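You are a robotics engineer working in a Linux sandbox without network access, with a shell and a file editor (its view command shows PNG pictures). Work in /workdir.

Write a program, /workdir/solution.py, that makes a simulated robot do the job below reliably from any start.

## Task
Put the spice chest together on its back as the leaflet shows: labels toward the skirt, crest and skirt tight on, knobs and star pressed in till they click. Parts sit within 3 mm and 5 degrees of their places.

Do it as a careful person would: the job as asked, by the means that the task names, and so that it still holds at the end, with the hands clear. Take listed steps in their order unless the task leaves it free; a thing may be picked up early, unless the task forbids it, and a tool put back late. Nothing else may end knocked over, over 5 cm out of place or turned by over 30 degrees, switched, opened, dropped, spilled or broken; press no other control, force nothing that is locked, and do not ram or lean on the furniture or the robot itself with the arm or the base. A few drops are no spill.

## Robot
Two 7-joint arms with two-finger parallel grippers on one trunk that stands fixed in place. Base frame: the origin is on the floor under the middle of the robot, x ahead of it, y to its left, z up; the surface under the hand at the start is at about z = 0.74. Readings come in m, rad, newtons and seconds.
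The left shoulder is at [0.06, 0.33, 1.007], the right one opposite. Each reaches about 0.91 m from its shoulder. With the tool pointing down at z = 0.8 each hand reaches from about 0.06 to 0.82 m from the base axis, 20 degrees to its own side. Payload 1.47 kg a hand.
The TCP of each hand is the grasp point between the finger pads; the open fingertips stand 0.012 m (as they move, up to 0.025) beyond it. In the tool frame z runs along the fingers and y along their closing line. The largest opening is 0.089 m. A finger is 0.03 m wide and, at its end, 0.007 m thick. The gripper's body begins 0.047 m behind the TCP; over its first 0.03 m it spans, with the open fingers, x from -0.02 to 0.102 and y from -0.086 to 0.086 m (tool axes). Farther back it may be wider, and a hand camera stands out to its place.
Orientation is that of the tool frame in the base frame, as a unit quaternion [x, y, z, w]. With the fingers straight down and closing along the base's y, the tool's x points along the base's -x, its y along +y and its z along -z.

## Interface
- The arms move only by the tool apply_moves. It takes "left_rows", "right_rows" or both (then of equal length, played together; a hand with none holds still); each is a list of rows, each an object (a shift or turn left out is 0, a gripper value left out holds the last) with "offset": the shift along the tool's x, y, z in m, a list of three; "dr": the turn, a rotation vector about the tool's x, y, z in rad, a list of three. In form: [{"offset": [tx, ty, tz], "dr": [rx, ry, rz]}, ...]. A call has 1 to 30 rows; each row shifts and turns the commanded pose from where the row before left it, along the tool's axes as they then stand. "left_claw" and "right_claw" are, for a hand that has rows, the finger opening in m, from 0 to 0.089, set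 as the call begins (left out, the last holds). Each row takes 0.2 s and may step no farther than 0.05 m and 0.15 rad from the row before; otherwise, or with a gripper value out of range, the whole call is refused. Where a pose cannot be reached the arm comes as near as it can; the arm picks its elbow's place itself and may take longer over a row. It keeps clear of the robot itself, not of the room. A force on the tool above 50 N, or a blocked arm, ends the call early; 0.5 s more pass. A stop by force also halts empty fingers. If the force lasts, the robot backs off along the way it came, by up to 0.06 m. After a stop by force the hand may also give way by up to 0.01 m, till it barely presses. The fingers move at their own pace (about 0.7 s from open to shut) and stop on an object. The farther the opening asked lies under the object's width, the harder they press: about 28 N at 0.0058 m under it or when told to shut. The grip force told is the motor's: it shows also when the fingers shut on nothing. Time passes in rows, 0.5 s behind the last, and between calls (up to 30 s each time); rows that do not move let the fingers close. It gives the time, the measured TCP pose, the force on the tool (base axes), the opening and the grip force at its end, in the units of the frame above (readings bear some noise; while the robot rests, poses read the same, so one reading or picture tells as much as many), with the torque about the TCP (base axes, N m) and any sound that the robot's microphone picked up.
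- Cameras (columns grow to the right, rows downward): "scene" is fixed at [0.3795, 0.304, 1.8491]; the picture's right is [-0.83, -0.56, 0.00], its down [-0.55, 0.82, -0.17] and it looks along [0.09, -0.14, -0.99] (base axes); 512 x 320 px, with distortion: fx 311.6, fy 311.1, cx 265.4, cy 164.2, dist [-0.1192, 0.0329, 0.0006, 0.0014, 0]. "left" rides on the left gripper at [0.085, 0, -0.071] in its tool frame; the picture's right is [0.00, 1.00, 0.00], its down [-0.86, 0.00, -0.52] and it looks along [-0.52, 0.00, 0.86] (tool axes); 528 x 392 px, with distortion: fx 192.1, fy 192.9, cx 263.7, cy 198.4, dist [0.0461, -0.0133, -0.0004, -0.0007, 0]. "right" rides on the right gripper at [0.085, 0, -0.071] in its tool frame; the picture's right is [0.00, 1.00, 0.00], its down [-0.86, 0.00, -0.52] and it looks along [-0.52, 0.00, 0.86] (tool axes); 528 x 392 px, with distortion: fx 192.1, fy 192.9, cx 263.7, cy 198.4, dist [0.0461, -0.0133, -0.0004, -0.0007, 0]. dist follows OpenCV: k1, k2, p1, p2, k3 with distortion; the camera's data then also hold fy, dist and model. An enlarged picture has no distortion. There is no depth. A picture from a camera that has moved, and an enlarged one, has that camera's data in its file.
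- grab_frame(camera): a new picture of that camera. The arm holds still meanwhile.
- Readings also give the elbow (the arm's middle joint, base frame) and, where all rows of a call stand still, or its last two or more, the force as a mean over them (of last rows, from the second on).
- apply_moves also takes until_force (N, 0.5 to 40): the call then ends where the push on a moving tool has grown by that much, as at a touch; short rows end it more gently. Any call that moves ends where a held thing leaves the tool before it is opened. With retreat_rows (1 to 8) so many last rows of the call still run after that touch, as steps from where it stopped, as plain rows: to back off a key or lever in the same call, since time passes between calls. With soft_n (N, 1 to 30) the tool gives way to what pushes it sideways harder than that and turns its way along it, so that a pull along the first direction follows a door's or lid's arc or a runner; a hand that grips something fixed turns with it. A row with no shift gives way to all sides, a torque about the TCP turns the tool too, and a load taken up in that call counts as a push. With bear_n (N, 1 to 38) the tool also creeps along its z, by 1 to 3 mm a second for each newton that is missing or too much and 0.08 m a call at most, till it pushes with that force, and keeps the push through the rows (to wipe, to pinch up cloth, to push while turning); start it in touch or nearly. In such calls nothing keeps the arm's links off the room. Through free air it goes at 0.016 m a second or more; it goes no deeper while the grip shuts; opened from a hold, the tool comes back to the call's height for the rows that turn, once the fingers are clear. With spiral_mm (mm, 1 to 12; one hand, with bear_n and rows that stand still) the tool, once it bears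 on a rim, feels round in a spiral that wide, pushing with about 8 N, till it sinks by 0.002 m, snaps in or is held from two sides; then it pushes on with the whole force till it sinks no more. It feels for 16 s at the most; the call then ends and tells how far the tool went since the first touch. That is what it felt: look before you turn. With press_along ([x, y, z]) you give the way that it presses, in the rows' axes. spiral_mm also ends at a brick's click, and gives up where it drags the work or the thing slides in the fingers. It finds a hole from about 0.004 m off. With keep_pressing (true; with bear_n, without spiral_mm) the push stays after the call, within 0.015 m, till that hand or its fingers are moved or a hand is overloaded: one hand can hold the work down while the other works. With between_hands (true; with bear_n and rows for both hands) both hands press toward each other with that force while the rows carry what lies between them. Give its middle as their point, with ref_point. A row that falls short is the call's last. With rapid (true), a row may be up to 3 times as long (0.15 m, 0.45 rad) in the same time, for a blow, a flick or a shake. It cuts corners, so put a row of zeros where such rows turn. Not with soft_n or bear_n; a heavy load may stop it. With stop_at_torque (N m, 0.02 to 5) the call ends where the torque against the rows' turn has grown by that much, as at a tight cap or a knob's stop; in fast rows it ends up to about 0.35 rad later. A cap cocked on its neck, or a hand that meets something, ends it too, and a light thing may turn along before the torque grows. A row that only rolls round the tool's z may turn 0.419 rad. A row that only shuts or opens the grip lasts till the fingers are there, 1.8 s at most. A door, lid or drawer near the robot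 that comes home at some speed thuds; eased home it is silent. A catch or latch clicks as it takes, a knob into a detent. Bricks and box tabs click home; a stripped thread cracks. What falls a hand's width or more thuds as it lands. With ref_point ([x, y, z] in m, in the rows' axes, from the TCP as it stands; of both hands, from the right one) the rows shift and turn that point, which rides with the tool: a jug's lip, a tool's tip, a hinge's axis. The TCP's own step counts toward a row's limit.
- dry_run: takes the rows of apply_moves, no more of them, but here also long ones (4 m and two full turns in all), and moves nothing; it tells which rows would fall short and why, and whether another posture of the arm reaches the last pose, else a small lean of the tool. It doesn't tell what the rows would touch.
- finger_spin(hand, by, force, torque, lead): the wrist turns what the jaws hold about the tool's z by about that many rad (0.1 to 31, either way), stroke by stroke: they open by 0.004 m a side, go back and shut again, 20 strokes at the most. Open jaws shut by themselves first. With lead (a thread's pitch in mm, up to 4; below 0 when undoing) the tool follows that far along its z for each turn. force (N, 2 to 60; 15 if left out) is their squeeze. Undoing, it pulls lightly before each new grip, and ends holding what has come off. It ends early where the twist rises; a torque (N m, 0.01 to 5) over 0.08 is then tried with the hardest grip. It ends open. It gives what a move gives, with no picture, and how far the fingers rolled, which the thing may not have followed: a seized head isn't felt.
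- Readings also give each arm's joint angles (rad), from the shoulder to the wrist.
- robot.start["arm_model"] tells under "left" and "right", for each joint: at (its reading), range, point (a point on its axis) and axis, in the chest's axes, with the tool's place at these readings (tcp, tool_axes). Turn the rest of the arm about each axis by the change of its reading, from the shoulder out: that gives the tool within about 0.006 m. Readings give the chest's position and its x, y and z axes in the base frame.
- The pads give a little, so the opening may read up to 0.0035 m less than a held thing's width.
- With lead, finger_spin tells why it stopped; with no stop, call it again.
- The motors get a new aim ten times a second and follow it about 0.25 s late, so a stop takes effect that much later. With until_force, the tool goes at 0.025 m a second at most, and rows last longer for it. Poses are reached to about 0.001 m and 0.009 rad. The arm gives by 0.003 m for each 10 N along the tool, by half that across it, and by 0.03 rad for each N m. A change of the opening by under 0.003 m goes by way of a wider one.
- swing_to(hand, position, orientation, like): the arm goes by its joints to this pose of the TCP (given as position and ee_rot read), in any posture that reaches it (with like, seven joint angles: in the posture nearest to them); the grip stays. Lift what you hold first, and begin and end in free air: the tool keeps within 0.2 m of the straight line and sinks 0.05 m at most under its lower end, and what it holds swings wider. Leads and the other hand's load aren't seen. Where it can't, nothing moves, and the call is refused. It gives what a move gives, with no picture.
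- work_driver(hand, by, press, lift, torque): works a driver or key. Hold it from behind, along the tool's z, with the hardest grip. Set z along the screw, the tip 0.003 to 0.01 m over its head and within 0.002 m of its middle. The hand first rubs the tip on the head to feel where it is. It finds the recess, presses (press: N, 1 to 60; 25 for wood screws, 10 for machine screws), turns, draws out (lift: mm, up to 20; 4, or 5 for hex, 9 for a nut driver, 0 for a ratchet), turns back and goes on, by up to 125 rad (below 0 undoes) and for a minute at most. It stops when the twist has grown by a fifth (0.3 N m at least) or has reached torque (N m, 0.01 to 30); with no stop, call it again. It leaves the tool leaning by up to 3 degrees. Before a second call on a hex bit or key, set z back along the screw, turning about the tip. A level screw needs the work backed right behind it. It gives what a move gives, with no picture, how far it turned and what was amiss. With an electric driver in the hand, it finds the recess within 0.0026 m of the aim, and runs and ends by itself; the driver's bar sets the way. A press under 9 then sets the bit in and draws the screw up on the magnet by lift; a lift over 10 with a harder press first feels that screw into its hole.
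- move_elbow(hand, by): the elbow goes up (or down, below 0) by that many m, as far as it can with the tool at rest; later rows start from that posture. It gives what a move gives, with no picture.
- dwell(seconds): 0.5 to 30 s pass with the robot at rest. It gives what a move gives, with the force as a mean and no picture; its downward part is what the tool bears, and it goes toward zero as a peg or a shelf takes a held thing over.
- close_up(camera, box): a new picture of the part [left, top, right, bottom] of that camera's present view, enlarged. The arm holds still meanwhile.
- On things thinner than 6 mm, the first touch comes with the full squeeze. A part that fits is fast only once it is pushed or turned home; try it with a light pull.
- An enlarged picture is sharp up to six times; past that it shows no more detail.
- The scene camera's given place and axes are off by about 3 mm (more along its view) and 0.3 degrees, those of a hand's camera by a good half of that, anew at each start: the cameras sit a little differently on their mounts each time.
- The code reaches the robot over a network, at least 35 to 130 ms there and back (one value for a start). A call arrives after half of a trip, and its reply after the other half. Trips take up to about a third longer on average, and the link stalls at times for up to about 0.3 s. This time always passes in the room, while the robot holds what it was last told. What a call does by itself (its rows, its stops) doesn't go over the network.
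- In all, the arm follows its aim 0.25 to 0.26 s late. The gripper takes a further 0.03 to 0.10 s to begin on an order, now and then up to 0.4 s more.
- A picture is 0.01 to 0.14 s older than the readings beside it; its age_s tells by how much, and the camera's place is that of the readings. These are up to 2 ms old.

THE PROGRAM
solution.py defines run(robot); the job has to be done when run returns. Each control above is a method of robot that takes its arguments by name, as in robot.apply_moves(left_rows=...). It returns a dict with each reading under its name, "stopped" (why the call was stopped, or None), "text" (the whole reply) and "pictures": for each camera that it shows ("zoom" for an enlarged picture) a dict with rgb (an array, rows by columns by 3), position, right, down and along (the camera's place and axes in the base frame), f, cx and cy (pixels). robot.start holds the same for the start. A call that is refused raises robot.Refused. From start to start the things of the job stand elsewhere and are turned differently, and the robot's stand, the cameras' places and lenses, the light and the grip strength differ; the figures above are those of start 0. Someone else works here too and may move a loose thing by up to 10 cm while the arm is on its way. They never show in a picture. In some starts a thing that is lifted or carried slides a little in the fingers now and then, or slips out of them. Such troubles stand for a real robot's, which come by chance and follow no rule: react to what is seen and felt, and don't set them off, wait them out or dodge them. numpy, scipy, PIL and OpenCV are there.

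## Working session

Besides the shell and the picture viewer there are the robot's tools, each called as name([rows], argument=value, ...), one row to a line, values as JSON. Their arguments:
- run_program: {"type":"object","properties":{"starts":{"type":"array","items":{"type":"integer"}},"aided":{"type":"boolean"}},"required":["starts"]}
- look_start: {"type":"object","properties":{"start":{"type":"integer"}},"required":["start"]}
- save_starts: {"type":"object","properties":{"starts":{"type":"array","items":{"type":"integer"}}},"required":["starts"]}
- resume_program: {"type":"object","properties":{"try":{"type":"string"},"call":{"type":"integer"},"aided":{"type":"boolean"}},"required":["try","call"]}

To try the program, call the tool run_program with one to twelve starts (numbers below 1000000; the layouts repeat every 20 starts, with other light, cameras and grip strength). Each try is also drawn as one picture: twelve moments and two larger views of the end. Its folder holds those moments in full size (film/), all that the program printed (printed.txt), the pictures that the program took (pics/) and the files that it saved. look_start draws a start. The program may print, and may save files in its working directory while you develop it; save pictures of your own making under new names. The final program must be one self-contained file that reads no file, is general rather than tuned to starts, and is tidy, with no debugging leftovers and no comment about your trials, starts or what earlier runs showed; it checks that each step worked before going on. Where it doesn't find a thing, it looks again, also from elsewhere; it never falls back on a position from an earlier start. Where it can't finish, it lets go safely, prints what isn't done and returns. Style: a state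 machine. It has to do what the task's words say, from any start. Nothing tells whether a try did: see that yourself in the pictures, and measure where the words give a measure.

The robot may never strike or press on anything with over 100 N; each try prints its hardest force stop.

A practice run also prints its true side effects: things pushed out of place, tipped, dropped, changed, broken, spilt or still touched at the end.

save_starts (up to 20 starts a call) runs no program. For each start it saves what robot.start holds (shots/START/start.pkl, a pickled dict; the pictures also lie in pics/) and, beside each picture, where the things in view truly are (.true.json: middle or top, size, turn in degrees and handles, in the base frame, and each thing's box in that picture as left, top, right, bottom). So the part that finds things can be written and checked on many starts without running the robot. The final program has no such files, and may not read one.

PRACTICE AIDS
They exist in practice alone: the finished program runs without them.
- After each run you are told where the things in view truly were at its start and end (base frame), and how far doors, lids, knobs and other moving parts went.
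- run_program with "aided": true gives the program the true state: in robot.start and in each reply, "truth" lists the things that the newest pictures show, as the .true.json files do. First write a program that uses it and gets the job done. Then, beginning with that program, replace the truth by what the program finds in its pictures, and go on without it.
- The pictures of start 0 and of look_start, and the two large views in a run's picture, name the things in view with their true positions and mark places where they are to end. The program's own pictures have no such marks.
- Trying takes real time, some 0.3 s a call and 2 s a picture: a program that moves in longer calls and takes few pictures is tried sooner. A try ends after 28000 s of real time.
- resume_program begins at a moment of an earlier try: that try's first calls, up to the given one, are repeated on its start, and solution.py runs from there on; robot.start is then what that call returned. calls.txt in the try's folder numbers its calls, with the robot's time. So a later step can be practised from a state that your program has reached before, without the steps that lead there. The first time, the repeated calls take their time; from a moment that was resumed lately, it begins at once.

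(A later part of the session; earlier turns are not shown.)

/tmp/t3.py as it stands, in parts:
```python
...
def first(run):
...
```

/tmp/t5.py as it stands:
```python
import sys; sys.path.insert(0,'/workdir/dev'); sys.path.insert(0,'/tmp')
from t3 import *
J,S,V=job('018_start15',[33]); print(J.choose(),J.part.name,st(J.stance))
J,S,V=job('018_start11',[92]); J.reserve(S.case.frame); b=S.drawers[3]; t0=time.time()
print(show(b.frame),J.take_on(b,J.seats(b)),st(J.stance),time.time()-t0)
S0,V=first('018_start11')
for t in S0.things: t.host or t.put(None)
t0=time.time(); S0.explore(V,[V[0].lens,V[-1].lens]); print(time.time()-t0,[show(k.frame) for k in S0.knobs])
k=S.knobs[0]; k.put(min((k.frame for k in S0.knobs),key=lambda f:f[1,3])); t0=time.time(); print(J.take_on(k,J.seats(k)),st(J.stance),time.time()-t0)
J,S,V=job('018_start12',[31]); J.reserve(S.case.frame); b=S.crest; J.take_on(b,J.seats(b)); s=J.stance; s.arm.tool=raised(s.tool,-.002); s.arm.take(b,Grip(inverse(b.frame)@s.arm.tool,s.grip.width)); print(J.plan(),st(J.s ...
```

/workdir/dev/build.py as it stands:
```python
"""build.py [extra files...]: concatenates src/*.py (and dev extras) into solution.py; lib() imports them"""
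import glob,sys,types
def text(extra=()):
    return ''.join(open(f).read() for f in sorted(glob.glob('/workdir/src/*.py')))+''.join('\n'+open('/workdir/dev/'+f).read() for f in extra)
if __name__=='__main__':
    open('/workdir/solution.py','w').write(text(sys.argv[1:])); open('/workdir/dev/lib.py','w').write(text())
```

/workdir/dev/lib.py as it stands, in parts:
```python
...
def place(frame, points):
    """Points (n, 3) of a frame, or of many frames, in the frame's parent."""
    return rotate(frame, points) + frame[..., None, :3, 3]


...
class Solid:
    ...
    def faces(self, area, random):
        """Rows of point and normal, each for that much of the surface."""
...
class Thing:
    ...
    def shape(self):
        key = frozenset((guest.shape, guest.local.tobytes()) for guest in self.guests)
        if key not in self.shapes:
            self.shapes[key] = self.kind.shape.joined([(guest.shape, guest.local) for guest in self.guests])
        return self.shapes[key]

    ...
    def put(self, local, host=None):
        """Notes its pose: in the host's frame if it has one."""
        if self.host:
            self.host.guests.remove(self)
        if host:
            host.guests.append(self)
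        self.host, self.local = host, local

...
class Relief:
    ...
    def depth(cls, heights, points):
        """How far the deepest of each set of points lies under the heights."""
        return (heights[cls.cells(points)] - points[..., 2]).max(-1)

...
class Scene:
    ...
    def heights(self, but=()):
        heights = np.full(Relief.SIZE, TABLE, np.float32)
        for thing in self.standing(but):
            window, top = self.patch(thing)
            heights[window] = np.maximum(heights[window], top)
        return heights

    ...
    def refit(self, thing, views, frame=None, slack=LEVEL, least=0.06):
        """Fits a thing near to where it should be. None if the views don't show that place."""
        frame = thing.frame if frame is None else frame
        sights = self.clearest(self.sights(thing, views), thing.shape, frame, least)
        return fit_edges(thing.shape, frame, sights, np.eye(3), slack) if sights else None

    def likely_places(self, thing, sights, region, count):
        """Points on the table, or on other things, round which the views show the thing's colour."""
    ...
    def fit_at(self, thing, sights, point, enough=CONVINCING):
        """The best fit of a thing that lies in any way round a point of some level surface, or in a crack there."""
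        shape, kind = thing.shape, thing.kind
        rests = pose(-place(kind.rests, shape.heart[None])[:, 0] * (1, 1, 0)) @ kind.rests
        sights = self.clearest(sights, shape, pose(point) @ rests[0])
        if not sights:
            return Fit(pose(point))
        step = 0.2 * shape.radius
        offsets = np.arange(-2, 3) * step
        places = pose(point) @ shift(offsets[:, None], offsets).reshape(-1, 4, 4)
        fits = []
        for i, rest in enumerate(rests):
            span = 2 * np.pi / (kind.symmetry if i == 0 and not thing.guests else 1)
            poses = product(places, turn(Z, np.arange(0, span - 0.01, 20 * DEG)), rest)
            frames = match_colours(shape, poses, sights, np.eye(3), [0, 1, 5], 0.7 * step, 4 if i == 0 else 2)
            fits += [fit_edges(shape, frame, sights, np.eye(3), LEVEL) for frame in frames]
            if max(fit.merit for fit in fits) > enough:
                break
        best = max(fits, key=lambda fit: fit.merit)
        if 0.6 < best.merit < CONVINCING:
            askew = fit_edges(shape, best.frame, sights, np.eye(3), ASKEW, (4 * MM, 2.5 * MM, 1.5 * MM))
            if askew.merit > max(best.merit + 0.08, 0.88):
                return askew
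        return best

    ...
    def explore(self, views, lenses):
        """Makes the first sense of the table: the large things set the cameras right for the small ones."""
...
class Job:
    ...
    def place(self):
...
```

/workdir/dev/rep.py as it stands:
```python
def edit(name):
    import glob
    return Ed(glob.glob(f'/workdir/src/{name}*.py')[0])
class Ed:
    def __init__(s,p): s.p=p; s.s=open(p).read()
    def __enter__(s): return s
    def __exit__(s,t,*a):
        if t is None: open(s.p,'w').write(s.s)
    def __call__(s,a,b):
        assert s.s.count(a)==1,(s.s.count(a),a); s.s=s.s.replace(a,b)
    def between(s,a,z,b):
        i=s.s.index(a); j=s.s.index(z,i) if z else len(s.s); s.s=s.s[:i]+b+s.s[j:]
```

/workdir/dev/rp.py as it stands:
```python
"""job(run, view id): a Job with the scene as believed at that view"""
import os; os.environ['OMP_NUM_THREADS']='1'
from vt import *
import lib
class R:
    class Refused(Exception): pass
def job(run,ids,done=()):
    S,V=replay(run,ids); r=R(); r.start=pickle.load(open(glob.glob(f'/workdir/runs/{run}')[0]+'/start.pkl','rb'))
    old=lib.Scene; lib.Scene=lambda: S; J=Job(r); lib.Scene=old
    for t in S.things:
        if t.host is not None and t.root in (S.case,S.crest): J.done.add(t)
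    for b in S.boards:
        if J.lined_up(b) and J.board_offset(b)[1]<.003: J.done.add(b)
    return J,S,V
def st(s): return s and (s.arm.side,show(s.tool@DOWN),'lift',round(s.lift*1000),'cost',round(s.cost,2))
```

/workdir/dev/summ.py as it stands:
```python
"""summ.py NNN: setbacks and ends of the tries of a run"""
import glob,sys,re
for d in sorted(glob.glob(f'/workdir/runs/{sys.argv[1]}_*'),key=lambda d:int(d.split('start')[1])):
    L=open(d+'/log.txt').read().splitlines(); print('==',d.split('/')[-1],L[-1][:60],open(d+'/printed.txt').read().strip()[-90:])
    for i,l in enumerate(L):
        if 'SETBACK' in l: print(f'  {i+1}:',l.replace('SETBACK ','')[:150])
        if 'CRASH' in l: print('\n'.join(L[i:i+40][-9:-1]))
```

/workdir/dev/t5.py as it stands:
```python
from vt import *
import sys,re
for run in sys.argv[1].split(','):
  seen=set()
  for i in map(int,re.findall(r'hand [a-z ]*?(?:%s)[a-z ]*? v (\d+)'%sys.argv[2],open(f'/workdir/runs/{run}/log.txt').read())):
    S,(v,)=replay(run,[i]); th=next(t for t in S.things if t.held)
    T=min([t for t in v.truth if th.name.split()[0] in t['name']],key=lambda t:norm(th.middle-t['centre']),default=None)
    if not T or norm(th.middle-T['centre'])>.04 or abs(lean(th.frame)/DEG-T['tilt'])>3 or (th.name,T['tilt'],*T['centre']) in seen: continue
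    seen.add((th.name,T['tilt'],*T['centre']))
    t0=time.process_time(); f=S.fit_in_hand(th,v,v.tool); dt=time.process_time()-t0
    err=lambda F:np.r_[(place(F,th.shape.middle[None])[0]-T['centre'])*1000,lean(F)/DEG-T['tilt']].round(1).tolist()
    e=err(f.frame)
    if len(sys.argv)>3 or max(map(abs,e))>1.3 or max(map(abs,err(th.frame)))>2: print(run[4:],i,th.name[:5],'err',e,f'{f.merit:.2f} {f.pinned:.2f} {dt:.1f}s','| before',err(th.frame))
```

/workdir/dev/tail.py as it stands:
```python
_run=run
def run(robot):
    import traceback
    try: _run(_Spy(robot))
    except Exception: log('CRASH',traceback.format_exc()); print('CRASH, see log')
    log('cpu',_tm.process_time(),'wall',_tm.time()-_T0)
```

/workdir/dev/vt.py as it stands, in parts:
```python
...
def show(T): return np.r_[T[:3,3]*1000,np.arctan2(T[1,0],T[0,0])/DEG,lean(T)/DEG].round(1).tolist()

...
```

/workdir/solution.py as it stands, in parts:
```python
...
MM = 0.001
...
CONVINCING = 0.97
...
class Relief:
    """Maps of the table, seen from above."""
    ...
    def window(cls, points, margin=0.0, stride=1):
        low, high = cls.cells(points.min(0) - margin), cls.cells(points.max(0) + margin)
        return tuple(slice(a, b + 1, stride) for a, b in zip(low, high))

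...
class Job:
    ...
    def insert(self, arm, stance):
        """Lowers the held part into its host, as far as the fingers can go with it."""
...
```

```bash
cd /workdir; cat > /tmp/e3.py <<'EOF'
import sys; sys.path.insert(0,'/workdir/dev')
from rep import edit
with edit('60') as r:
    r("""        if 0.6 < best.merit < CONVINCING:""","""        at_the_edge = not self.bare[Relief.window(point[None], 15 * MM)].all()
        if 0.6 < best.merit < CONVINCING and (at_the_edge or thing not in self.pegs):""")
EOF
python /tmp/e3.py; python dev/build.py; sed -i '/^J,S,V=job(.018_start1[25]/d; /^k=S.knobs/d' /tmp/t5.py; cd dev; python /tmp/t5.py; cd ..; python dev/build.py dbg.py tail.py; grep -n "_WALL" solution.py | cut -c1-150
```

```text
[759.5, -21.2, 808.7, 99.2, 180.0] True ('left', [751.3, -22.6, 792.0, -170.8, 45.0], 'lift', 0, 'cost', np.float64(4.26)) 2.044214963912964
28.28507161140442 [[718.5, 543.5, 764.6, -43.9, 137.0], [492.0, -186.1, 758.4, -179.7, 135.4], [520.6, 128.5, 740.1, 22.9, 0.0], [625.4, 76.3, 740.1, 24.8, 0.0], [475.7, 253.9, 740.0, 16.6, 0.0], [515.9, 210.4, 740.0, 22.7, 0.0]]
2500:Job.note=_note_logged; _PATIENCE=6; _LIMIT=1500; _WALL=3000
2507:        if name!='stop' and (_tm.time()-_T0>_WALL or _N[1]>_LIMIT): log('SETBACK out of time'); return State.STOP
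```

```bash
cd /workdir; cat > /tmp/e4.py <<'EOF'
import sys; sys.path.insert(0,'/workdir/dev')
from rep import edit
with edit('60') as r:
    r("""        fits = []
        for point in self.likely_places(things[0], sights, region, 2 * len(things) + 6):
            fits.append(self.fit_at(things[0], sights, point))
""","""        heights, fits = self.heights(), []
        for point in self.likely_places(things[0], sights, region, 2 * len(things) + 6):
            fit = self.fit_at(things[0], sights, point)
            surface = place(fit.frame, things[0].shape.faces[:, :1])
            if np.mean(Relief.depth(heights, surface) > 6 * MM) < 0.08:     # it can't be inside another thing
                fits.append(fit)
""")
EOF
python /tmp/e4.py; python dev/build.py; cd dev; cat > /tmp/t6.py <<'EOF'
import sys; sys.path.insert(0,'/workdir/dev'); sys.path.insert(0,'/tmp')
from t3 import *
for run in sys.argv[1:]:
    S0,V=first(run)
    for t in S0.things: t.host or t.put(None)
    t0=time.time(); S0.explore(V,[V[0].lens,V[-1].lens]); print(run,round(time.time()-t0),[t.name for t in S0.things if t.frame is None],[(*np.round(show(k.frame))[[0,1,4]].astype(int).tolist(),round(float(S0.refit(k,V).merit),2)) for k in S0.pegs if k.frame is not None])
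EOF
python /tmp/t6.py 018_start11 018_start12 017_start3 & python /tmp/t6.py 018_start15 018_start13 017_start9; wait
```

```text
018_start11 24 [] [(739, 161, 0, 1.25), (866, -22, 0, 0.86), (492, -186, 135, 0.98), (521, 128, 0, 1.18), (625, 76, 0, 1.19), (476, 254, 0, 1.21), (516, 210, 0, 1.25)]Traceback (most recent call last):
  File "/tmp/t6.py", line 6, in <module>
    t0=time.time(); S0.explore(V,[V[0].lens,V[-1].lens]); print(run,round(time.time()-t0),[t.name for t in S0.things if t.frame is None],[(*np.round(show(k.frame))[[0,1,4]].astype(int).tolist(),round(float(S0.refit(k,V).merit),2)) for k in S0.pegs if k.frame is not None])
                    ~~~~~~~~~~^^^^^^^^^^^^^^^^^^^^^^^^^^
  File "/workdir/dev/lib.py", line 1451, in explore
    self.adjust(views, lenses)
    ~~~~~~~~~~~^^^^^^^^^^^^^^^
  File "/workdir/dev/lib.py", line 1433, in adjust
    rows[:, unknowns.index(sight.view.lens)] = -edges.motions(sight.eye, sight.view.frame[:3, :3])
            ~~~~~~~~~~~~~~^^^^^^^^^^^^^^^^^
ValueError: Lens(error=array([[1., 0., 0., 0.],
       [0., 1., 0., 0.],
       [0., 0., 1., 0.],
       [0., 0., 0., 1.]]), table=array([ 4.7 , -0.17,  0.09])) is not in list
Traceback (most recent call last):
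  File "/tmp/t6.py", line 6, in <module>
    t0=time.time(); S0.explore(V,[V[0].lens,V[-1].lens]); print(run,round(time.time()-t0),[t.name for t in S0.things if t.frame is None],[(*np.round(show(k.frame))[[0,1,4]].astype(int).tolist(),round(float(S0.refit(k,V).merit),2)) for k in S0.pegs if k.frame is not None])
                    ~~~~~~~~~~^^^^^^^^^^^^^^^^^^^^^^^^^^
  File "/workdir/dev/lib.py", line 1451, in explore
    self.adjust(views, lenses)
    ~~~~~~~~~~~^^^^^^^^^^^^^^^
  File "/workdir/dev/lib.py", line 1433, in adjust
    rows[:, unknowns.index(sight.view.lens)] = -edges.motions(sight.eye, sight.view.frame[:3, :3])
            ~~~~~~~~~~~~~~^^^^^^^^^^^^^^^^^
ValueError: Lens(error=array([[1., 0., 0., 0.],
       [0., 1., 0., 0.],
       [0., 0., 1., 0.],
       [0., 0., 0., 1.]]), table=array([ 4.7 , -0.17,  0.09])) is not in list
```

```bash
cd /workdir; python dev/build.py dbg.py tail.py
```

```text
(no output)
```

run_program(starts=[16,17,18,19,21,22,24,25,26,27,28,30], aided=true)

```text
start 16: the program ran to its end; ended at 872 s after 484 calls; force stops 0; side effects: none; picture: runs/019_start16/film.png
truly, at the start (base frame, m): black spice chest case middle [0.668, 0.124, 0.771], turned -84.0 degrees; long slotted divider middle [0.754, 0.435, 0.776], turned -90.0 degrees; short slotted divider middle [0.666, 0.435, 0.776], turned -90.0 degrees; short slotted divider middle [0.71, 0.435, 0.776], turned -90.0 degrees; red spice drawer middle [0.671, -0.158, 0.774], turned -51.0 degrees; yellow spice drawer middle [0.615, -0.245, 0.774], turned -90.0 degrees; green spice drawer middle [0.7, -0.066, 0.774], turned -108.0 degrees; blue spice drawer middle [0.51, 0.009, 0.774], turned -2.0 degrees; cream spice drawer middle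 [0.883, -0.104, 0.774], turned -78.0 degrees; brown spice drawer middle [0.793, -0.176, 0.774], turned -165.0 degrees; arched crest board middle [0.598, 0.367, 0.748], turned -92.0 degrees; scalloped skirt board middle [0.46, 0.378, 0.748], turned -125.0 degrees; wooden drawer knob middle [0.637, -0.053, 0.754], turned -55.0 degrees; wooden drawer knob middle [0.428, -0.174, 0.754], turned -45.0 degrees; wooden drawer knob middle [0.424, 0.056, 0.754], turned -15.0 degrees; wooden drawer knob middle [0.472, 0.072, 0.754], turned -106.0 degrees
truly, at the end (base frame, m): black spice chest case middle [0.605, 0.18, 0.771], turned 0.0 degrees; long slotted divider middle [0.605, 0.18, 0.774], turned 180.0 degrees; short slotted divider middle [0.637, 0.18, 0.774], turned -90.0 degrees; short slotted divider middle [0.574, 0.181, 0.774], turned -91.0 degrees; red spice drawer middle [0.542, 0.208, 0.78], turned 0.0 degrees; yellow spice drawer middle [0.606, 0.207, 0.78], turned 0.0 degrees; green spice drawer middle [0.669, 0.206, 0.78], turned 0.0 degrees; blue spice drawer middle [0.542, 0.155, 0.78], turned -1.0 degrees; cream spice drawer middle [0.606, 0.154, 0.78], turned 0.0 degrees; brown spice drawer middle [0.668, 0.154, 0.78], turned 0.0 degrees; arched crest board middle [0.606, 0.269, 0.748], turned 0.0 degrees; scalloped skirt board middle [0.605, 0.102, 0.748], turned 180.0 degrees; wooden drawer knob middle [0.668, 0.158, 0.821], turned -54.0 degrees; wooden drawer knob middle [0.606, 0.211, 0.821], turned -38.0 degrees; wooden drawer knob middle [0.542, 0.212, 0.821], turned -17.0 degrees; wooden drawer knob middle [0.542, 0.159, 0.821], turned -95.0 degrees
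The spice chest is put together.

start 17: the program ran to its end; ended at 830 s after 454 calls; force stops 0; side effects: none; picture: runs/019_start17/film.png
truly, at the start (base frame, m): black spice chest case middle [0.418, 0.255, 0.771], turned 3.0 degrees; long slotted divider middle [0.604, 0.485, 0.776], turned -90.0 degrees; short slotted divider middle [0.516, 0.485, 0.776], turned -90.0 degrees; short slotted divider middle [0.56, 0.485, 0.776], turned -90.0 degrees; red spice drawer middle [0.656, -0.091, 0.774], turned 19.0 degrees; yellow spice drawer middle [0.45, -0.183, 0.774], turned 17.0 degrees; green spice drawer middle [0.572, 0.114, 0.774], turned -11.0 degrees; blue spice drawer middle [0.406, 0.102, 0.774], turned 164.0 degrees; cream spice drawer middle [0.564, -0.024, 0.774], turned 8.0 degrees; brown spice drawer middle [0.425, -0.07, 0.774], turned 173.0 degrees; arched crest board middle [0.436, 0.458, 0.748], turned -83.0 degrees; scalloped skirt board middle [0.302, 0.489, 0.748], turned -94.0 degrees; wooden drawer knob middle [0.733, -0.144, 0.754], turned 73.0 degrees; wooden drawer knob middle [0.532, -0.079, 0.754], turned 8.0 degrees; wooden drawer knob middle [0.305, -0.261, 0.754], turned -5.0 degrees; wooden drawer knob middle [0.476, 0.009, 0.754], turned -91.0 degrees
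truly, at the end (base frame, m): black spice chest case middle [0.443, 0.232, 0.771], turned -30.0 degrees; long slotted divider middle [0.443, 0.232, 0.774], turned -30.0 degrees; short slotted divider middle [0.416, 0.248, 0.774], turned -120.0 degrees; short slotted divider middle [0.47, 0.216, 0.774], turned -120.0 degrees; red spice drawer middle [0.403, 0.286, 0.78], turned -30.0 degrees; yellow spice drawer middle [0.457, 0.255, 0.78], turned -30.0 degrees; green spice drawer middle [0.511, 0.223, 0.78], turned -30.0 degrees; blue spice drawer middle [0.376, 0.241, 0.78], turned -30.0 degrees; cream spice drawer middle [0.43, 0.21, 0.78], turned -30.0 degrees; brown spice drawer middle [0.485, 0.178, 0.78], turned -30.0 degrees; arched crest board middle [0.488, 0.308, 0.748], turned -30.0 degrees; scalloped skirt board middle [0.404, 0.165, 0.748], turned 150.0 degrees; wooden drawer knob middle [0.378, 0.245, 0.821], turned 87.0 degrees; wooden drawer knob middle [0.513, 0.226, 0.821], turned 7.0 degrees; wooden drawer knob middle [0.459, 0.259, 0.821], turned 33.0 degrees; wooden drawer knob middle [0.487, 0.181, 0.821], turned -81.0 degrees
The spice chest is put together.

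start 18: the program ran to its end; ended at 333 s after 156 calls; force stops 0; side effects: none; picture: runs/019_start18/film.png
truly, at the start (base frame, m): black spice chest case middle [0.648, 0.118, 0.771], turned -9.0 degrees; long slotted divider middle [0.804, 0.435, 0.776], turned -90.0 degrees; short slotted divider middle [0.716, 0.435, 0.776], turned -90.0 degrees; short slotted divider middle [0.76, 0.435, 0.776], turned -90.0 degrees; red spice drawer middle [0.739, -0.166, 0.774], turned -86.0 degrees; yellow spice drawer middle [0.639, -0.258, 0.774], turned 75.0 degrees; green spice drawer middle [0.765, -0.024, 0.774], turned -73.0 degrees; blue spice drawer middle [0.664, -0.046, 0.774], turned -81.0 degrees; cream spice drawer middle [0.9, -0.235, 0.774], turned 143.0 degrees; brown spice drawer middle [0.649, -0.161, 0.774], turned -16.0 degrees; arched crest board middle [0.586, 0.342, 0.748], turned 97.0 degrees; scalloped skirt board middle [0.497, 0.542, 0.748], turned 93.0 degrees; wooden drawer knob middle [0.519, -0.027, 0.754], turned -66.0 degrees; wooden drawer knob middle [0.49, 0.206, 0.754], turned 13.0 degrees; wooden drawer knob middle [0.595, -0.007, 0.754], turned -150.0 degrees; wooden drawer knob middle [0.596, -0.059, 0.754], turned 130.0 degrees
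truly, at the end (base frame, m): black spice chest case middle [0.613, 0.206, 0.771], turned 165.0 degrees; long slotted divider middle [0.616, 0.205, 0.801], turned 165.0 degrees; short slotted divider middle [0.716, 0.435, 0.776], turned -90.0 degrees; short slotted divider middle [0.76, 0.435, 0.776], turned -90.0 degrees; red spice drawer middle [0.739, -0.166, 0.774], turned -86.0 degrees; yellow spice drawer middle [0.639, -0.258, 0.774], turned 75.0 degrees; green spice drawer middle [0.765, -0.024, 0.774], turned -73.0 degrees; blue spice drawer middle [0.664, -0.046, 0.774], turned -81.0 degrees; cream spice drawer middle [0.9, -0.235, 0.774], turned 143.0 degrees; brown spice drawer middle [0.649, -0.161, 0.774], turned -16.0 degrees; arched crest board middle [0.61, 0.49, 0.748], turned 45.0 degrees; scalloped skirt board middle [0.497, 0.542, 0.748], turned 93.0 degrees; wooden drawer knob middle [0.519, -0.027, 0.754], turned -66.0 degrees; wooden drawer knob middle [0.49, 0.206, 0.754], turned 13.0 degrees; wooden drawer knob middle [0.595, -0.007, 0.754], turned -150.0 degrees; wooden drawer knob middle [0.596, -0.059, 0.754], turned 130.0 degrees
Not done: long divider, short divider, short divider, crest, skirt, red drawer, yellow drawer, green drawer, blue drawer, cream drawer, brown drawer, star, knob, knob, knob, knob, knob, knob

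start 19: the program ran to its end; ended at 1275 s after 607 calls; force stops 0; side effects: none; picture: runs/019_start19/film.png
truly, at the start (base frame, m): black spice chest case middle [0.537, 0.18, 0.771], turned -87.0 degrees; long slotted divider middle [0.704, 0.485, 0.776], turned -90.0 degrees; short slotted divider middle [0.616, 0.485, 0.776], turned -90.0 degrees; short slotted divider middle [0.66, 0.485, 0.776], turned -90.0 degrees; red spice drawer middle [0.672, 0.065, 0.774], turned -56.0 degrees; yellow spice drawer middle [0.514, -0.214, 0.774], turned -179.0 degrees; green spice drawer middle [0.775, -0.096, 0.774], turned -156.0 degrees; blue spice drawer middle [0.741, -0.198, 0.774], turned -116.0 degrees; cream spice drawer middle [0.639, -0.206, 0.774], turned 84.0 degrees; brown spice drawer middle [0.604, -0.067, 0.774], turned 150.0 degrees; arched crest board middle [0.445, 0.557, 0.748], turned -87.0 degrees; scalloped skirt board middle [0.407, 0.307, 0.748], turned -100.0 degrees; wooden drawer knob middle [0.575, 0.039, 0.754], turned -140.0 degrees; wooden drawer knob middle [0.41, -0.238, 0.754], turned 4.0 degrees; wooden drawer knob middle [0.437, 0.042, 0.754], turned 158.0 degrees; wooden drawer knob middle [0.726, -0.002, 0.754], turned 85.0 degrees
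truly, at the end (base frame, m): black spice chest case middle [0.572, 0.248, 0.771], turned -29.0 degrees; long slotted divider middle [0.572, 0.248, 0.774], turned -29.0 degrees; red spice drawer middle [0.53, 0.302, 0.78], turned -29.0 degrees; yellow spice drawer middle [0.585, 0.271, 0.78], turned -28.0 degrees; green spice drawer middle [0.641, 0.24, 0.78], turned -29.0 degrees; blue spice drawer middle [0.503, 0.256, 0.78], turned -29.0 degrees; cream spice drawer middle [0.559, 0.224, 0.78], turned 151.0 degrees; brown spice drawer middle [0.614, 0.194, 0.78], turned -29.0 degrees; arched crest board middle [0.615, 0.326, 0.748], turned -29.0 degrees; scalloped skirt board middle [0.534, 0.179, 0.748], turned 151.0 degrees; wooden drawer knob middle [0.616, 0.198, 0.821], turned -142.0 degrees; wooden drawer knob middle [0.41, -0.238, 0.754], turned 4.0 degrees; wooden drawer knob middle [0.44, -0.025, 0.764], turned -102.0 degrees; wooden drawer knob middle [0.505, 0.259, 0.821], turned 109.0 degrees; wooden drawer knob middle [0.527, -0.154, 0.754], turned -114.0 degrees; wooden drawer knob middle [0.524, -0.103, 0.754], turned -151.0 degrees
Not done: knob, knob, knob, knob

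start 21: the program ran to its end; ended at 800 s after 450 calls; force stops 0; side effects: none; picture: runs/019_start21/film.png
truly, at the start (base frame, m): black spice chest case middle [0.615, 0.235, 0.771], turned -90.0 degrees; long slotted divider middle [0.754, 0.535, 0.776], turned -90.0 degrees; short slotted divider middle [0.666, 0.535, 0.776], turned -90.0 degrees; short slotted divider middle [0.71, 0.535, 0.776], turned -90.0 degrees; red spice drawer middle [0.746, 0.2, 0.774], turned 133.0 degrees; yellow spice drawer middle [0.568, -0.144, 0.774], turned -63.0 degrees; green spice drawer middle [0.68, -0.01, 0.774], turned 93.0 degrees; blue spice drawer middle [0.474, 0.1, 0.774], turned 96.0 degrees; cream spice drawer middle [0.771, -0.039, 0.774], turned 85.0 degrees; brown spice drawer middle [0.592, -0.016, 0.774], turned -144.0 degrees; arched crest board middle [0.552, 0.502, 0.748], turned 97.0 degrees; scalloped skirt board middle [0.448, 0.511, 0.748], turned 83.0 degrees; wooden drawer knob middle [0.745, -0.106, 0.754], turned -44.0 degrees; wooden drawer knob middle [0.474, 0.209, 0.754], turned 155.0 degrees; wooden drawer knob middle [0.799, 0.094, 0.754], turned 77.0 degrees; wooden drawer knob middle [0.753, -0.157, 0.754], turned -69.0 degrees
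truly, at the end (base frame, m): black spice chest case middle [0.617, 0.242, 0.771], turned 0.0 degrees; long slotted divider middle [0.617, 0.242, 0.774], turned 180.0 degrees; short slotted divider middle [0.649, 0.242, 0.774], turned -90.0 degrees; short slotted divider middle [0.586, 0.242, 0.774], turned -90.0 degrees; red spice drawer middle [0.681, 0.215, 0.78], turned 180.0 degrees; yellow spice drawer middle [0.617, 0.215, 0.78], turned -180.0 degrees; green spice drawer middle [0.554, 0.215, 0.78], turned -180.0 degrees; blue spice drawer middle [0.681, 0.268, 0.78], turned 180.0 degrees; cream spice drawer middle [0.618, 0.268, 0.78], turned 180.0 degrees; brown spice drawer middle [0.554, 0.268, 0.78], turned 180.0 degrees; arched crest board middle [0.618, 0.153, 0.748], turned 180.0 degrees; scalloped skirt board middle [0.618, 0.32, 0.748], turned 0.0 degrees; wooden drawer knob middle [0.554, 0.264, 0.821], turned 28.0 degrees; wooden drawer knob middle [0.554, 0.211, 0.821], turned 168.0 degrees; wooden drawer knob middle [0.681, 0.211, 0.821], turned 92.0 degrees; wooden drawer knob middle [0.618, 0.264, 0.821], turned 28.0 degrees
The spice chest is put together.

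start 22: the program ran to its end; ended at 918 s after 496 calls; force stops 0; side effects: none; picture: runs/019_start22/film.png
truly, at the start (base frame, m): black spice chest case middle [0.497, 0.199, 0.771], turned 170.0 degrees; long slotted divider middle [0.704, 0.485, 0.776], turned -90.0 degrees; short slotted divider middle [0.616, 0.485, 0.776], turned -90.0 degrees; short slotted divider middle [0.66, 0.485, 0.776], turned -90.0 degrees; red spice drawer middle [0.681, 0.084, 0.774], turned 77.0 degrees; yellow spice drawer middle [0.578, -0.256, 0.774], turned 91.0 degrees; green spice drawer middle [0.699, 0.201, 0.774], turned 84.0 degrees; blue spice drawer middle [0.508, 0.059, 0.774], turned 63.0 degrees; cream spice drawer middle [0.846, -0.16, 0.774], turned -180.0 degrees; brown spice drawer middle [0.583, -0.03, 0.774], turned 91.0 degrees; arched crest board middle [0.519, 0.486, 0.748], turned -96.0 degrees; scalloped skirt board middle [0.418, 0.502, 0.748], turned -97.0 degrees; wooden drawer knob middle [0.69, -0.189, 0.754], turned 18.0 degrees; wooden drawer knob middle [0.367, -0.092, 0.754], turned -92.0 degrees; wooden drawer knob middle [0.547, -0.089, 0.754], turned -74.0 degrees; wooden drawer knob middle [0.393, 0.079, 0.748], turned -150.0 degrees
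truly, at the end (base frame, m): black spice chest case middle [0.512, 0.236, 0.771], turned 89.0 degrees; long slotted divider middle [0.512, 0.236, 0.774], turned -91.0 degrees; short slotted divider middle [0.513, 0.268, 0.774], turned -1.0 degrees; short slotted divider middle [0.511, 0.205, 0.774], turned -2.0 degrees; red spice drawer middle [0.541, 0.299, 0.78], turned -91.0 degrees; yellow spice drawer middle [0.539, 0.236, 0.78], turned -91.0 degrees; green spice drawer middle [0.537, 0.172, 0.78], turned -91.0 degrees; blue spice drawer middle [0.487, 0.301, 0.78], turned -91.0 degrees; cream spice drawer middle [0.486, 0.238, 0.78], turned -91.0 degrees; brown spice drawer middle [0.484, 0.174, 0.78], turned -92.0 degrees; arched crest board middle [0.601, 0.234, 0.748], turned -91.0 degrees; scalloped skirt board middle [0.434, 0.238, 0.748], turned 89.0 degrees; wooden drawer knob middle [0.545, 0.299, 0.821], turned 109.0 degrees; wooden drawer knob middle [0.491, 0.3, 0.821], turned -80.0 degrees; wooden drawer knob middle [0.489, 0.237, 0.821], turned -80.0 degrees; wooden drawer knob middle [0.488, 0.174, 0.821], turned -65.0 degrees
The spice chest is put together.

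start 24: the program ran to its end; ended at 840 s after 440 calls; force stops 0; side effects: none; picture: runs/019_start24/film.png
truly, at the start (base frame, m): black spice chest case middle [0.606, 0.148, 0.771], turned -88.0 degrees; long slotted divider middle [0.754, 0.385, 0.776], turned -90.0 degrees; short slotted divider middle [0.666, 0.385, 0.776], turned -90.0 degrees; short slotted divider middle [0.71, 0.385, 0.776], turned -90.0 degrees; red spice drawer middle [0.691, -0.227, 0.774], turned 12.0 degrees; yellow spice drawer middle [0.593, -0.303, 0.774], turned 127.0 degrees; green spice drawer middle [0.462, 0.15, 0.774], turned -165.0 degrees; blue spice drawer middle [0.753, 0.036, 0.774], turned -99.0 degrees; cream spice drawer middle [0.807, -0.202, 0.774], turned -107.0 degrees; brown spice drawer middle [0.752, -0.101, 0.774], turned -14.0 degrees; arched crest board middle [0.577, 0.394, 0.748], turned -96.0 degrees; scalloped skirt board middle [0.485, 0.376, 0.748], turned -85.0 degrees; wooden drawer knob middle [0.574, -0.098, 0.754], turned -158.0 degrees; wooden drawer knob middle [0.428, -0.298, 0.754], turned -98.0 degrees; wooden drawer knob middle [0.502, -0.043, 0.754], turned 159.0 degrees; wooden drawer knob middle [0.592, -0.018, 0.754], turned 35.0 degrees
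truly, at the end (base frame, m): black spice chest case middle [0.587, 0.107, 0.771], turned -15.0 degrees; long slotted divider middle [0.587, 0.106, 0.774], turned -15.0 degrees; short slotted divider middle [0.617, 0.098, 0.774], turned -105.0 degrees; short slotted divider middle [0.556, 0.114, 0.774], turned -105.0 degrees; red spice drawer middle [0.532, 0.148, 0.78], turned -15.0 degrees; yellow spice drawer middle [0.593, 0.132, 0.78], turned -15.0 degrees; green spice drawer middle [0.655, 0.117, 0.78], turned -15.0 degrees; blue spice drawer middle [0.519, 0.097, 0.78], turned -15.0 degrees; cream spice drawer middle [0.58, 0.081, 0.78], turned -15.0 degrees; brown spice drawer middle [0.64, 0.064, 0.78], turned -15.0 degrees; arched crest board middle [0.609, 0.192, 0.748], turned -15.0 degrees; scalloped skirt board middle [0.567, 0.031, 0.748], turned 165.0 degrees; wooden drawer knob middle [0.641, 0.068, 0.821], turned -170.0 degrees; wooden drawer knob middle [0.533, 0.152, 0.821], turned -107.0 degrees; wooden drawer knob middle [0.52, 0.101, 0.821], turned 161.0 degrees; wooden drawer knob middle [0.581, 0.085, 0.821], turned 7.0 degrees
The spice chest is put together.

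start 25: the program ran to its end; ended at 804 s after 450 calls; force stops 0; side effects: none; picture: runs/019_start25/film.png
truly, at the start (base frame, m): black spice chest case middle [0.634, 0.19, 0.771], turned -91.0 degrees; long slotted divider middle [0.754, 0.485, 0.776], turned -90.0 degrees; short slotted divider middle [0.666, 0.485, 0.776], turned -90.0 degrees; short slotted divider middle [0.71, 0.485, 0.776], turned -90.0 degrees; red spice drawer middle [0.881, -0.086, 0.774], turned -41.0 degrees; yellow spice drawer middle [0.557, -0.225, 0.774], turned 88.0 degrees; green spice drawer middle [0.688, 0.013, 0.774], turned 102.0 degrees; blue spice drawer middle [0.608, -0.013, 0.774], turned -91.0 degrees; cream spice drawer middle [0.885, -0.181, 0.774], turned -121.0 degrees; brown spice drawer middle [0.577, -0.11, 0.774], turned -4.0 degrees; arched crest board middle [0.566, 0.469, 0.748], turned -85.0 degrees; scalloped skirt board middle [0.465, 0.537, 0.748], turned -101.0 degrees; wooden drawer knob middle [0.445, 0.156, 0.754], turned 31.0 degrees; wooden drawer knob middle [0.735, 0.143, 0.754], turned 35.0 degrees; wooden drawer knob middle [0.747, -0.042, 0.754], turned 176.0 degrees; wooden drawer knob middle [0.526, 0.048, 0.754], turned -79.0 degrees
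truly, at the end (base frame, m): black spice chest case middle [0.616, 0.242, 0.771], turned -45.0 degrees; long slotted divider middle [0.616, 0.242, 0.774], turned -45.0 degrees; short slotted divider middle [0.594, 0.265, 0.774], turned -135.0 degrees; short slotted divider middle [0.639, 0.22, 0.774], turned -135.0 degrees; red spice drawer middle [0.591, 0.306, 0.78], turned -45.0 degrees; yellow spice drawer middle [0.635, 0.261, 0.78], turned -45.0 degrees; green spice drawer middle [0.68, 0.217, 0.78], turned -45.0 degrees; blue spice drawer middle [0.553, 0.269, 0.78], turned -45.0 degrees; cream spice drawer middle [0.598, 0.224, 0.78], turned -45.0 degrees; brown spice drawer middle [0.642, 0.18, 0.78], turned -45.0 degrees; arched crest board middle [0.679, 0.305, 0.748], turned -45.0 degrees; scalloped skirt board middle [0.561, 0.187, 0.748], turned 135.0 degrees; wooden drawer knob middle [0.556, 0.272, 0.821], turned 32.0 degrees; wooden drawer knob middle [0.683, 0.22, 0.821], turned 36.0 degrees; wooden drawer knob middle [0.6, 0.227, 0.821], turned 171.0 degrees; wooden drawer knob middle [0.645, 0.182, 0.821], turned -83.0 degrees
The spice chest is put together.

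start 26: the program ran to its end; ended at 156 s after 66 calls; force stops 0; side effects: none; picture: runs/019_start26/film.png
truly, at the start (base frame, m): black spice chest case middle [0.598, 0.279, 0.771], turned -175.0 degrees; long slotted divider middle [0.704, 0.535, 0.776], turned -90.0 degrees; short slotted divider middle [0.616, 0.535, 0.776], turned -90.0 degrees; short slotted divider middle [0.66, 0.535, 0.776], turned -90.0 degrees; red spice drawer middle [0.622, 0.125, 0.774], turned -125.0 degrees; yellow spice drawer middle [0.774, -0.116, 0.774], turned 14.0 degrees; green spice drawer middle [0.406, 0.229, 0.774], turned 84.0 degrees; blue spice drawer middle [0.634, 0.038, 0.774], turned 14.0 degrees; cream spice drawer middle [0.495, -0.205, 0.774], turned -84.0 degrees; brown spice drawer middle [0.654, -0.131, 0.774], turned -63.0 degrees; arched crest board middle [0.496, 0.511, 0.748], turned -89.0 degrees; scalloped skirt board middle [0.406, 0.603, 0.748], turned -86.0 degrees; wooden drawer knob middle [0.742, 0.193, 0.754], turned -128.0 degrees; wooden drawer knob middle [0.798, 0.049, 0.754], turned -20.0 degrees; wooden drawer knob middle [0.552, -0.121, 0.75], turned 120.0 degrees; wooden drawer knob middle [0.367, -0.071, 0.754], turned 114.0 degrees
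truly, at the end (base frame, m): black spice chest case middle [0.598, 0.279, 0.771], turned -175.0 degrees; long slotted divider middle [0.639, 0.405, 0.743], turned -173.0 degrees; short slotted divider middle [0.616, 0.535, 0.776], turned -90.0 degrees; short slotted divider middle [0.66, 0.535, 0.776], turned -90.0 degrees; red spice drawer middle [0.622, 0.125, 0.774], turned -125.0 degrees; yellow spice drawer middle [0.774, -0.116, 0.774], turned 14.0 degrees; green spice drawer middle [0.406, 0.229, 0.774], turned 84.0 degrees; blue spice drawer middle [0.634, 0.038, 0.774], turned 14.0 degrees; cream spice drawer middle [0.495, -0.205, 0.774], turned -84.0 degrees; brown spice drawer middle [0.654, -0.131, 0.774], turned -63.0 degrees; arched crest board middle [0.409, 0.39, 0.748], turned 90.0 degrees; scalloped skirt board middle [0.406, 0.603, 0.748], turned -86.0 degrees; wooden drawer knob middle [0.742, 0.193, 0.754], turned -128.0 degrees; wooden drawer knob middle [0.552, -0.121, 0.75], turned 120.0 degrees; wooden drawer knob middle [0.367, -0.071, 0.754], turned 114.0 degrees; wooden drawer knob middle [0.428, 0.115, 0.754], turned -133.0 degrees
Not done: long divider, short divider, short divider, crest, skirt, red drawer, yellow drawer, green drawer, blue drawer, cream drawer, brown drawer, star, knob, knob, knob, knob, knob, knob

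start 27: the program ran to its end; ended at 924 s after 520 calls; force stops 0; side effects: none; picture: runs/019_start27/film.png
truly, at the start (base frame, m): black spice chest case middle [0.687, 0.173, 0.771], turned -174.0 degrees; long slotted divider middle [0.754, 0.385, 0.776], turned -90.0 degrees; short slotted divider middle [0.666, 0.385, 0.776], turned -90.0 degrees; short slotted divider middle [0.71, 0.385, 0.776], turned -90.0 degrees; red spice drawer middle [0.568, 0.04, 0.774], turned 15.0 degrees; yellow spice drawer middle [0.505, -0.36, 0.774], turned 81.0 degrees; green spice drawer middle [0.751, -0.039, 0.774], turned 10.0 degrees; blue spice drawer middle [0.661, -0.057, 0.774], turned -5.0 degrees; cream spice drawer middle [0.765, -0.127, 0.774], turned 124.0 degrees; brown spice drawer middle [0.672, -0.249, 0.774], turned 55.0 degrees; arched crest board middle [0.589, 0.384, 0.748], turned -94.0 degrees; scalloped skirt board middle [0.465, 0.378, 0.748], turned -77.0 degrees; wooden drawer knob middle [0.665, -0.332, 0.754], turned 14.0 degrees; wooden drawer knob middle [0.544, -0.149, 0.754], turned -64.0 degrees; wooden drawer knob middle [0.427, -0.335, 0.754], turned -153.0 degrees; wooden drawer knob middle [0.803, -0.302, 0.754], turned -64.0 degrees
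truly, at the end (base frame, m): black spice chest case middle [0.527, 0.171, 0.771], turned -178.0 degrees; long slotted divider middle [0.527, 0.171, 0.774], turned -178.0 degrees; short slotted divider middle [0.558, 0.172, 0.774], turned -88.0 degrees; short slotted divider middle [0.495, 0.17, 0.774], turned -88.0 degrees; red spice drawer middle [0.463, 0.196, 0.78], turned 2.0 degrees; yellow spice drawer middle [0.526, 0.198, 0.78], turned 2.0 degrees; green spice drawer middle [0.59, 0.2, 0.78], turned 1.0 degrees; blue spice drawer middle [0.464, 0.143, 0.78], turned 1.0 degrees; cream spice drawer middle [0.527, 0.145, 0.78], turned 1.0 degrees; brown spice drawer middle [0.591, 0.147, 0.78], turned 2.0 degrees; arched crest board middle [0.525, 0.259, 0.748], turned 2.0 degrees; scalloped skirt board middle [0.529, 0.092, 0.748], turned -178.0 degrees; wooden drawer knob middle [0.526, 0.202, 0.821], turned 102.0 degrees; wooden drawer knob middle [0.463, 0.2, 0.821], turned -136.0 degrees; wooden drawer knob middle [0.591, 0.151, 0.821], turned -95.0 degrees; wooden drawer knob middle [0.59, 0.204, 0.821], turned -20.0 degrees
The spice chest is put together.

start 28: the program ran to its end; ended at 1293 s after 647 calls; force stops 0; side effects: none; picture: runs/019_start28/film.png
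truly, at the start (base frame, m): black spice chest case middle [0.684, 0.152, 0.771], turned -89.0 degrees; long slotted divider middle [0.804, 0.385, 0.776], turned -90.0 degrees; short slotted divider middle [0.716, 0.385, 0.776], turned -90.0 degrees; short slotted divider middle [0.76, 0.385, 0.776], turned -90.0 degrees; red spice drawer middle [0.694, -0.205, 0.774], turned -100.0 degrees; yellow spice drawer middle [0.695, -0.29, 0.774], turned 15.0 degrees; green spice drawer middle [0.509, -0.05, 0.774], turned -135.0 degrees; blue spice drawer middle [0.758, -0.022, 0.774], turned 14.0 degrees; cream spice drawer middle [0.784, -0.218, 0.774], turned 169.0 degrees; brown spice drawer middle [0.655, -0.07, 0.774], turned -14.0 degrees; arched crest board middle [0.637, 0.381, 0.748], turned -88.0 degrees; scalloped skirt board middle [0.538, 0.432, 0.748], turned -85.0 degrees; wooden drawer knob middle [0.574, 0.216, 0.754], turned -148.0 degrees; wooden drawer knob middle [0.545, 0.15, 0.754], turned 110.0 degrees; wooden drawer knob middle [0.636, -0.135, 0.754], turned -98.0 degrees; wooden drawer knob middle [0.53, 0.095, 0.754], turned 113.0 degrees
truly, at the end (base frame, m): black spice chest case middle [0.572, 0.187, 0.771], turned 1.0 degrees; long slotted divider middle [0.572, 0.187, 0.774], turned 1.0 degrees; short slotted divider middle [0.604, 0.187, 0.774], turned -89.0 degrees; short slotted divider middle [0.541, 0.186, 0.774], turned -89.0 degrees; red spice drawer middle [0.508, 0.212, 0.78], turned 1.0 degrees; yellow spice drawer middle [0.572, 0.214, 0.78], turned 1.0 degrees; green spice drawer middle [0.635, 0.215, 0.78], turned 1.0 degrees; blue spice drawer middle [0.509, 0.159, 0.78], turned 1.0 degrees; cream spice drawer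 middle [0.572, 0.161, 0.78], turned 1.0 degrees; brown spice drawer middle [0.636, 0.162, 0.78], turned 2.0 degrees; arched crest board middle [0.57, 0.275, 0.748], turned 1.0 degrees; scalloped skirt board middle [0.574, 0.108, 0.748], turned -179.0 degrees; wooden drawer knob middle [0.572, 0.218, 0.821], turned -169.0 degrees; wooden drawer knob middle [0.509, 0.163, 0.821], turned 109.0 degrees; wooden drawer knob middle [0.508, 0.216, 0.821], turned -64.0 degrees; wooden drawer knob middle [0.635, 0.166, 0.821], turned 122.0 degrees
The spice chest is put together.

start 30: the program ran to its end; ended at 1031 s after 555 calls; force stops 0; side effects: none; picture: runs/019_start30/film.png
truly, at the start (base frame, m): black spice chest case middle [0.559, 0.187, 0.771], turned -16.0 degrees; long slotted divider middle [0.654, 0.535, 0.776], turned -90.0 degrees; short slotted divider middle [0.566, 0.535, 0.776], turned -90.0 degrees; short slotted divider middle [0.61, 0.535, 0.776], turned -90.0 degrees; red spice drawer middle [0.662, -0.145, 0.774], turned -129.0 degrees; yellow spice drawer middle [0.605, -0.034, 0.774], turned 162.0 degrees; green spice drawer middle [0.589, 0.38, 0.774], turned 81.0 degrees; blue spice drawer middle [0.471, 0.041, 0.774], turned -26.0 degrees; cream spice drawer middle [0.735, -0.055, 0.774], turned -88.0 degrees; brown spice drawer middle [0.373, -0.214, 0.774], turned -143.0 degrees; arched crest board middle [0.468, 0.478, 0.748], turned 82.0 degrees; scalloped skirt board middle [0.353, 0.486, 0.748], turned 87.0 degrees; wooden drawer knob middle [0.406, 0.183, 0.754], turned -11.0 degrees; wooden drawer knob middle [0.463, -0.051, 0.754], turned 102.0 degrees; wooden drawer knob middle [0.376, 0.101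, 0.754], turned -174.0 degrees; wooden drawer knob middle [0.317, -0.151, 0.754], turned 94.0 degrees
truly, at the end (base frame, m): black spice chest case middle [0.524, 0.2, 0.771], turned 60.0 degrees; long slotted divider middle [0.524, 0.2, 0.774], turned -120.0 degrees; short slotted divider middle [0.54, 0.228, 0.774], turned -30.0 degrees; short slotted divider middle [0.509, 0.173, 0.774], turned 150.0 degrees; red spice drawer middle [0.47, 0.158, 0.78], turned -120.0 degrees; yellow spice drawer middle [0.501, 0.214, 0.78], turned 60.0 degrees; green spice drawer middle [0.532, 0.268, 0.78], turned 60.0 degrees; blue spice drawer middle [0.516, 0.132, 0.78], turned 60.0 degrees; cream spice drawer middle [0.547, 0.188, 0.78], turned 60.0 degrees; brown spice drawer middle [0.579, 0.242, 0.78], turned 61.0 degrees; arched crest board middle [0.447, 0.245, 0.748], turned 60.0 degrees; scalloped skirt board middle [0.592, 0.161, 0.748], turned -120.0 degrees; wooden drawer knob middle [0.39, 0.025, 0.764], turned 137.0 degrees; wooden drawer knob middle [0.463, -0.051, 0.754], turned 102.0 degrees; wooden drawer knob middle [0.415, -0.043, 0.764], turned -24.0 degrees; wooden drawer knob middle [0.317, -0.151, 0.754], turned 94.0 degrees
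Not done: knob, knob, knob, knob, knob
```

```bash
cd /workdir; python dev/summ.py 019 | cut -c1-130
```

```text
== 019_start16 [ 872 c484] cpu 180.62 wall 1481.45 The spice chest is put together.
== 019_start17 [ 830 c454] cpu 204.36 wall 1445.25 The spice chest is put together.
== 019_start18 [ 333 c156] cpu 57.77 wall 600.20  drawer, blue drawer, cream drawer, brown drawer, star, knob, knob, knob, knob, k
  11: [  81 c31] crest : the left arm was stopped: stopped in row 3 (left hand): the held thing left the tool; the commanded pose 
  13: [  82 c32] crest : it has slipped out of the fingers
  51: [ 169 c81] long divider : one end is caught on the rim
  55: [ 178 c86] long divider : there is no way to put it down
  73: [ 218 c104] long divider : it does not go in
  78: [ 226 c109] long divider : there is no way to put it down
  96: [ 267 c127] long divider : it does not go in
  101: [ 276 c132] long divider : there is no way to put it down
  120: [ 327 c152] long divider : it does not go in
== 019_start19 [1275 c607] cpu 312.39 wall 2080.31 Not done: knob, knob, knob, knob
  140: [ 308 c166] brown drawer : the left arm was stopped: stopped in row 12 (left hand): the held thing left the tool; the comma
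  142: [ 310 c167] brown drawer : it has slipped out of the fingers
  153: [ 345 c180] brown drawer : the right arm was stopped: stopped in row 11 (right hand): the held thing left the tool; the com
  155: [ 346 c181] brown drawer : it has slipped out of the fingers
  174: [ 407 c204] brown drawer : the fingers met something on the way
  299: [ 580 c292] cream drawer : the right arm was stopped: stopped in row 5 (right hand): the held thing left the tool; the comm
  302: [ 581 c293] cream drawer : it has slipped out of the fingers
  491: [ 899 c426] knob : it does not go in
  560: [1010 c475] knob : it does not go in
  582: [1042 c494] knob : it is not in its place
  617: [1099 c518] knob : it does not go in
  662: [1170 c551] knob : it does not go in
  703: [1229 c581] knob : it does not go in
  731: [1265 c602] knob : it has been moved too often
== 019_start21 [ 800 c450] cpu 163.39 wall 1372.84 The spice chest is put together.
== 019_start22 [ 918 c496] cpu 208.93 wall 1595.74 The spice chest is put together.
  74: [ 204 c102] skirt : the left arm was stopped: stopped in row 1 (left hand): the held thing left the tool; the commanded pose
  76: [ 205 c103] skirt : it has slipped out of the fingers
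  201: [ 439 c234] brown drawer : the right arm was stopped: stopped in row 8 (right hand): the held thing left the tool; the comm
  203: [ 440 c235] brown drawer : it has slipped out of the fingers
== 019_start24 [ 840 c440] cpu 175.62 wall 1416.94 The spice chest is put together.
  7: [  82 c28] green drawer : it is not where it was
== 019_start25 [ 804 c450] cpu 168.71 wall 1418.21 The spice chest is put together.
== 019_start26 [ 156 c66] cpu 62.26 wall 372.26  drawer, blue drawer, cream drawer, brown drawer, star, knob, knob, knob, knob, kn
  13: [  90 c33] long divider : the left arm was stopped: stopped in row 21 (left hand): the held thing left the tool; the command
  15: [  92 c34] long divider : it has slipped out of the fingers
  30: [ 124 c52] long divider : there is no way to move it
  34: [ 132 c56] long divider : there is no way to move it
  37: [ 138 c59] long divider : there is no way to move it
  40: [ 145 c62] long divider : there is no way to move it
  43: [ 152 c65] long divider : there is no way to move it
== 019_start27 [ 924 c520] cpu 200.97 wall 1558.11 The spice chest is put together.
  133: [ 314 c172] crest : the fingers met something behind it
  206: [ 426 c238] green drawer : the right arm was stopped: stopped in row 3 (right hand): the held thing left the tool; the comm
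  208: [ 428 c239] green drawer : it has slipped out of the fingers
  278: [ 548 c308] brown drawer : it does not go in
== 019_start28 [1293 c647] cpu 386.25 wall 2029.93 The spice chest is put together.
  53: [ 174 c84] long divider : the left arm was stopped: stopped in row 3 (left hand): the held thing left the tool; the commande
  55: [ 176 c85] long divider : it has slipped out of the fingers
  66: [ 200 c98] long divider : the left arm was stopped: stopped in row 2 (left hand): the held thing left the tool; the commande
  68: [ 201 c99] long divider : it has slipped out of the fingers
  79: [ 225 c112] long divider : the left arm was stopped: stopped in row 2 (left hand): the held thing left the tool; the command
  81: [ 226 c113] long divider : it has slipped out of the fingers
  313: [ 648 c359] cream drawer : the right arm was stopped: stopped in row 11 (right hand): the held thing left the tool; the com
  315: [ 649 c360] cream drawer : it has slipped out of the fingers
== 019_start30 [1031 c555] cpu 205.95 wall 1844.63 Not done: knob, knob, knob, knob, knob
  208: [ 433 c237] red drawer : the right arm was stopped: stopped in row 6 (right hand): the held thing left the tool; the comman
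  210: [ 434 c238] red drawer : it has slipped out of the fingers
  296: [ 598 c333] knob : it does not go in
  346: [ 687 c381] knob : it does not go in
  378: [ 748 c413] knob : it does not go in
  412: [ 818 c447] knob : it does not go in
  446: [ 884 c481] knob : it does not go in
  480: [ 954 c515] knob : it does not go in
  500: [ 990 c536] knob : it has been moved too often
  515: [1018 c548] knob : it does not go in
```

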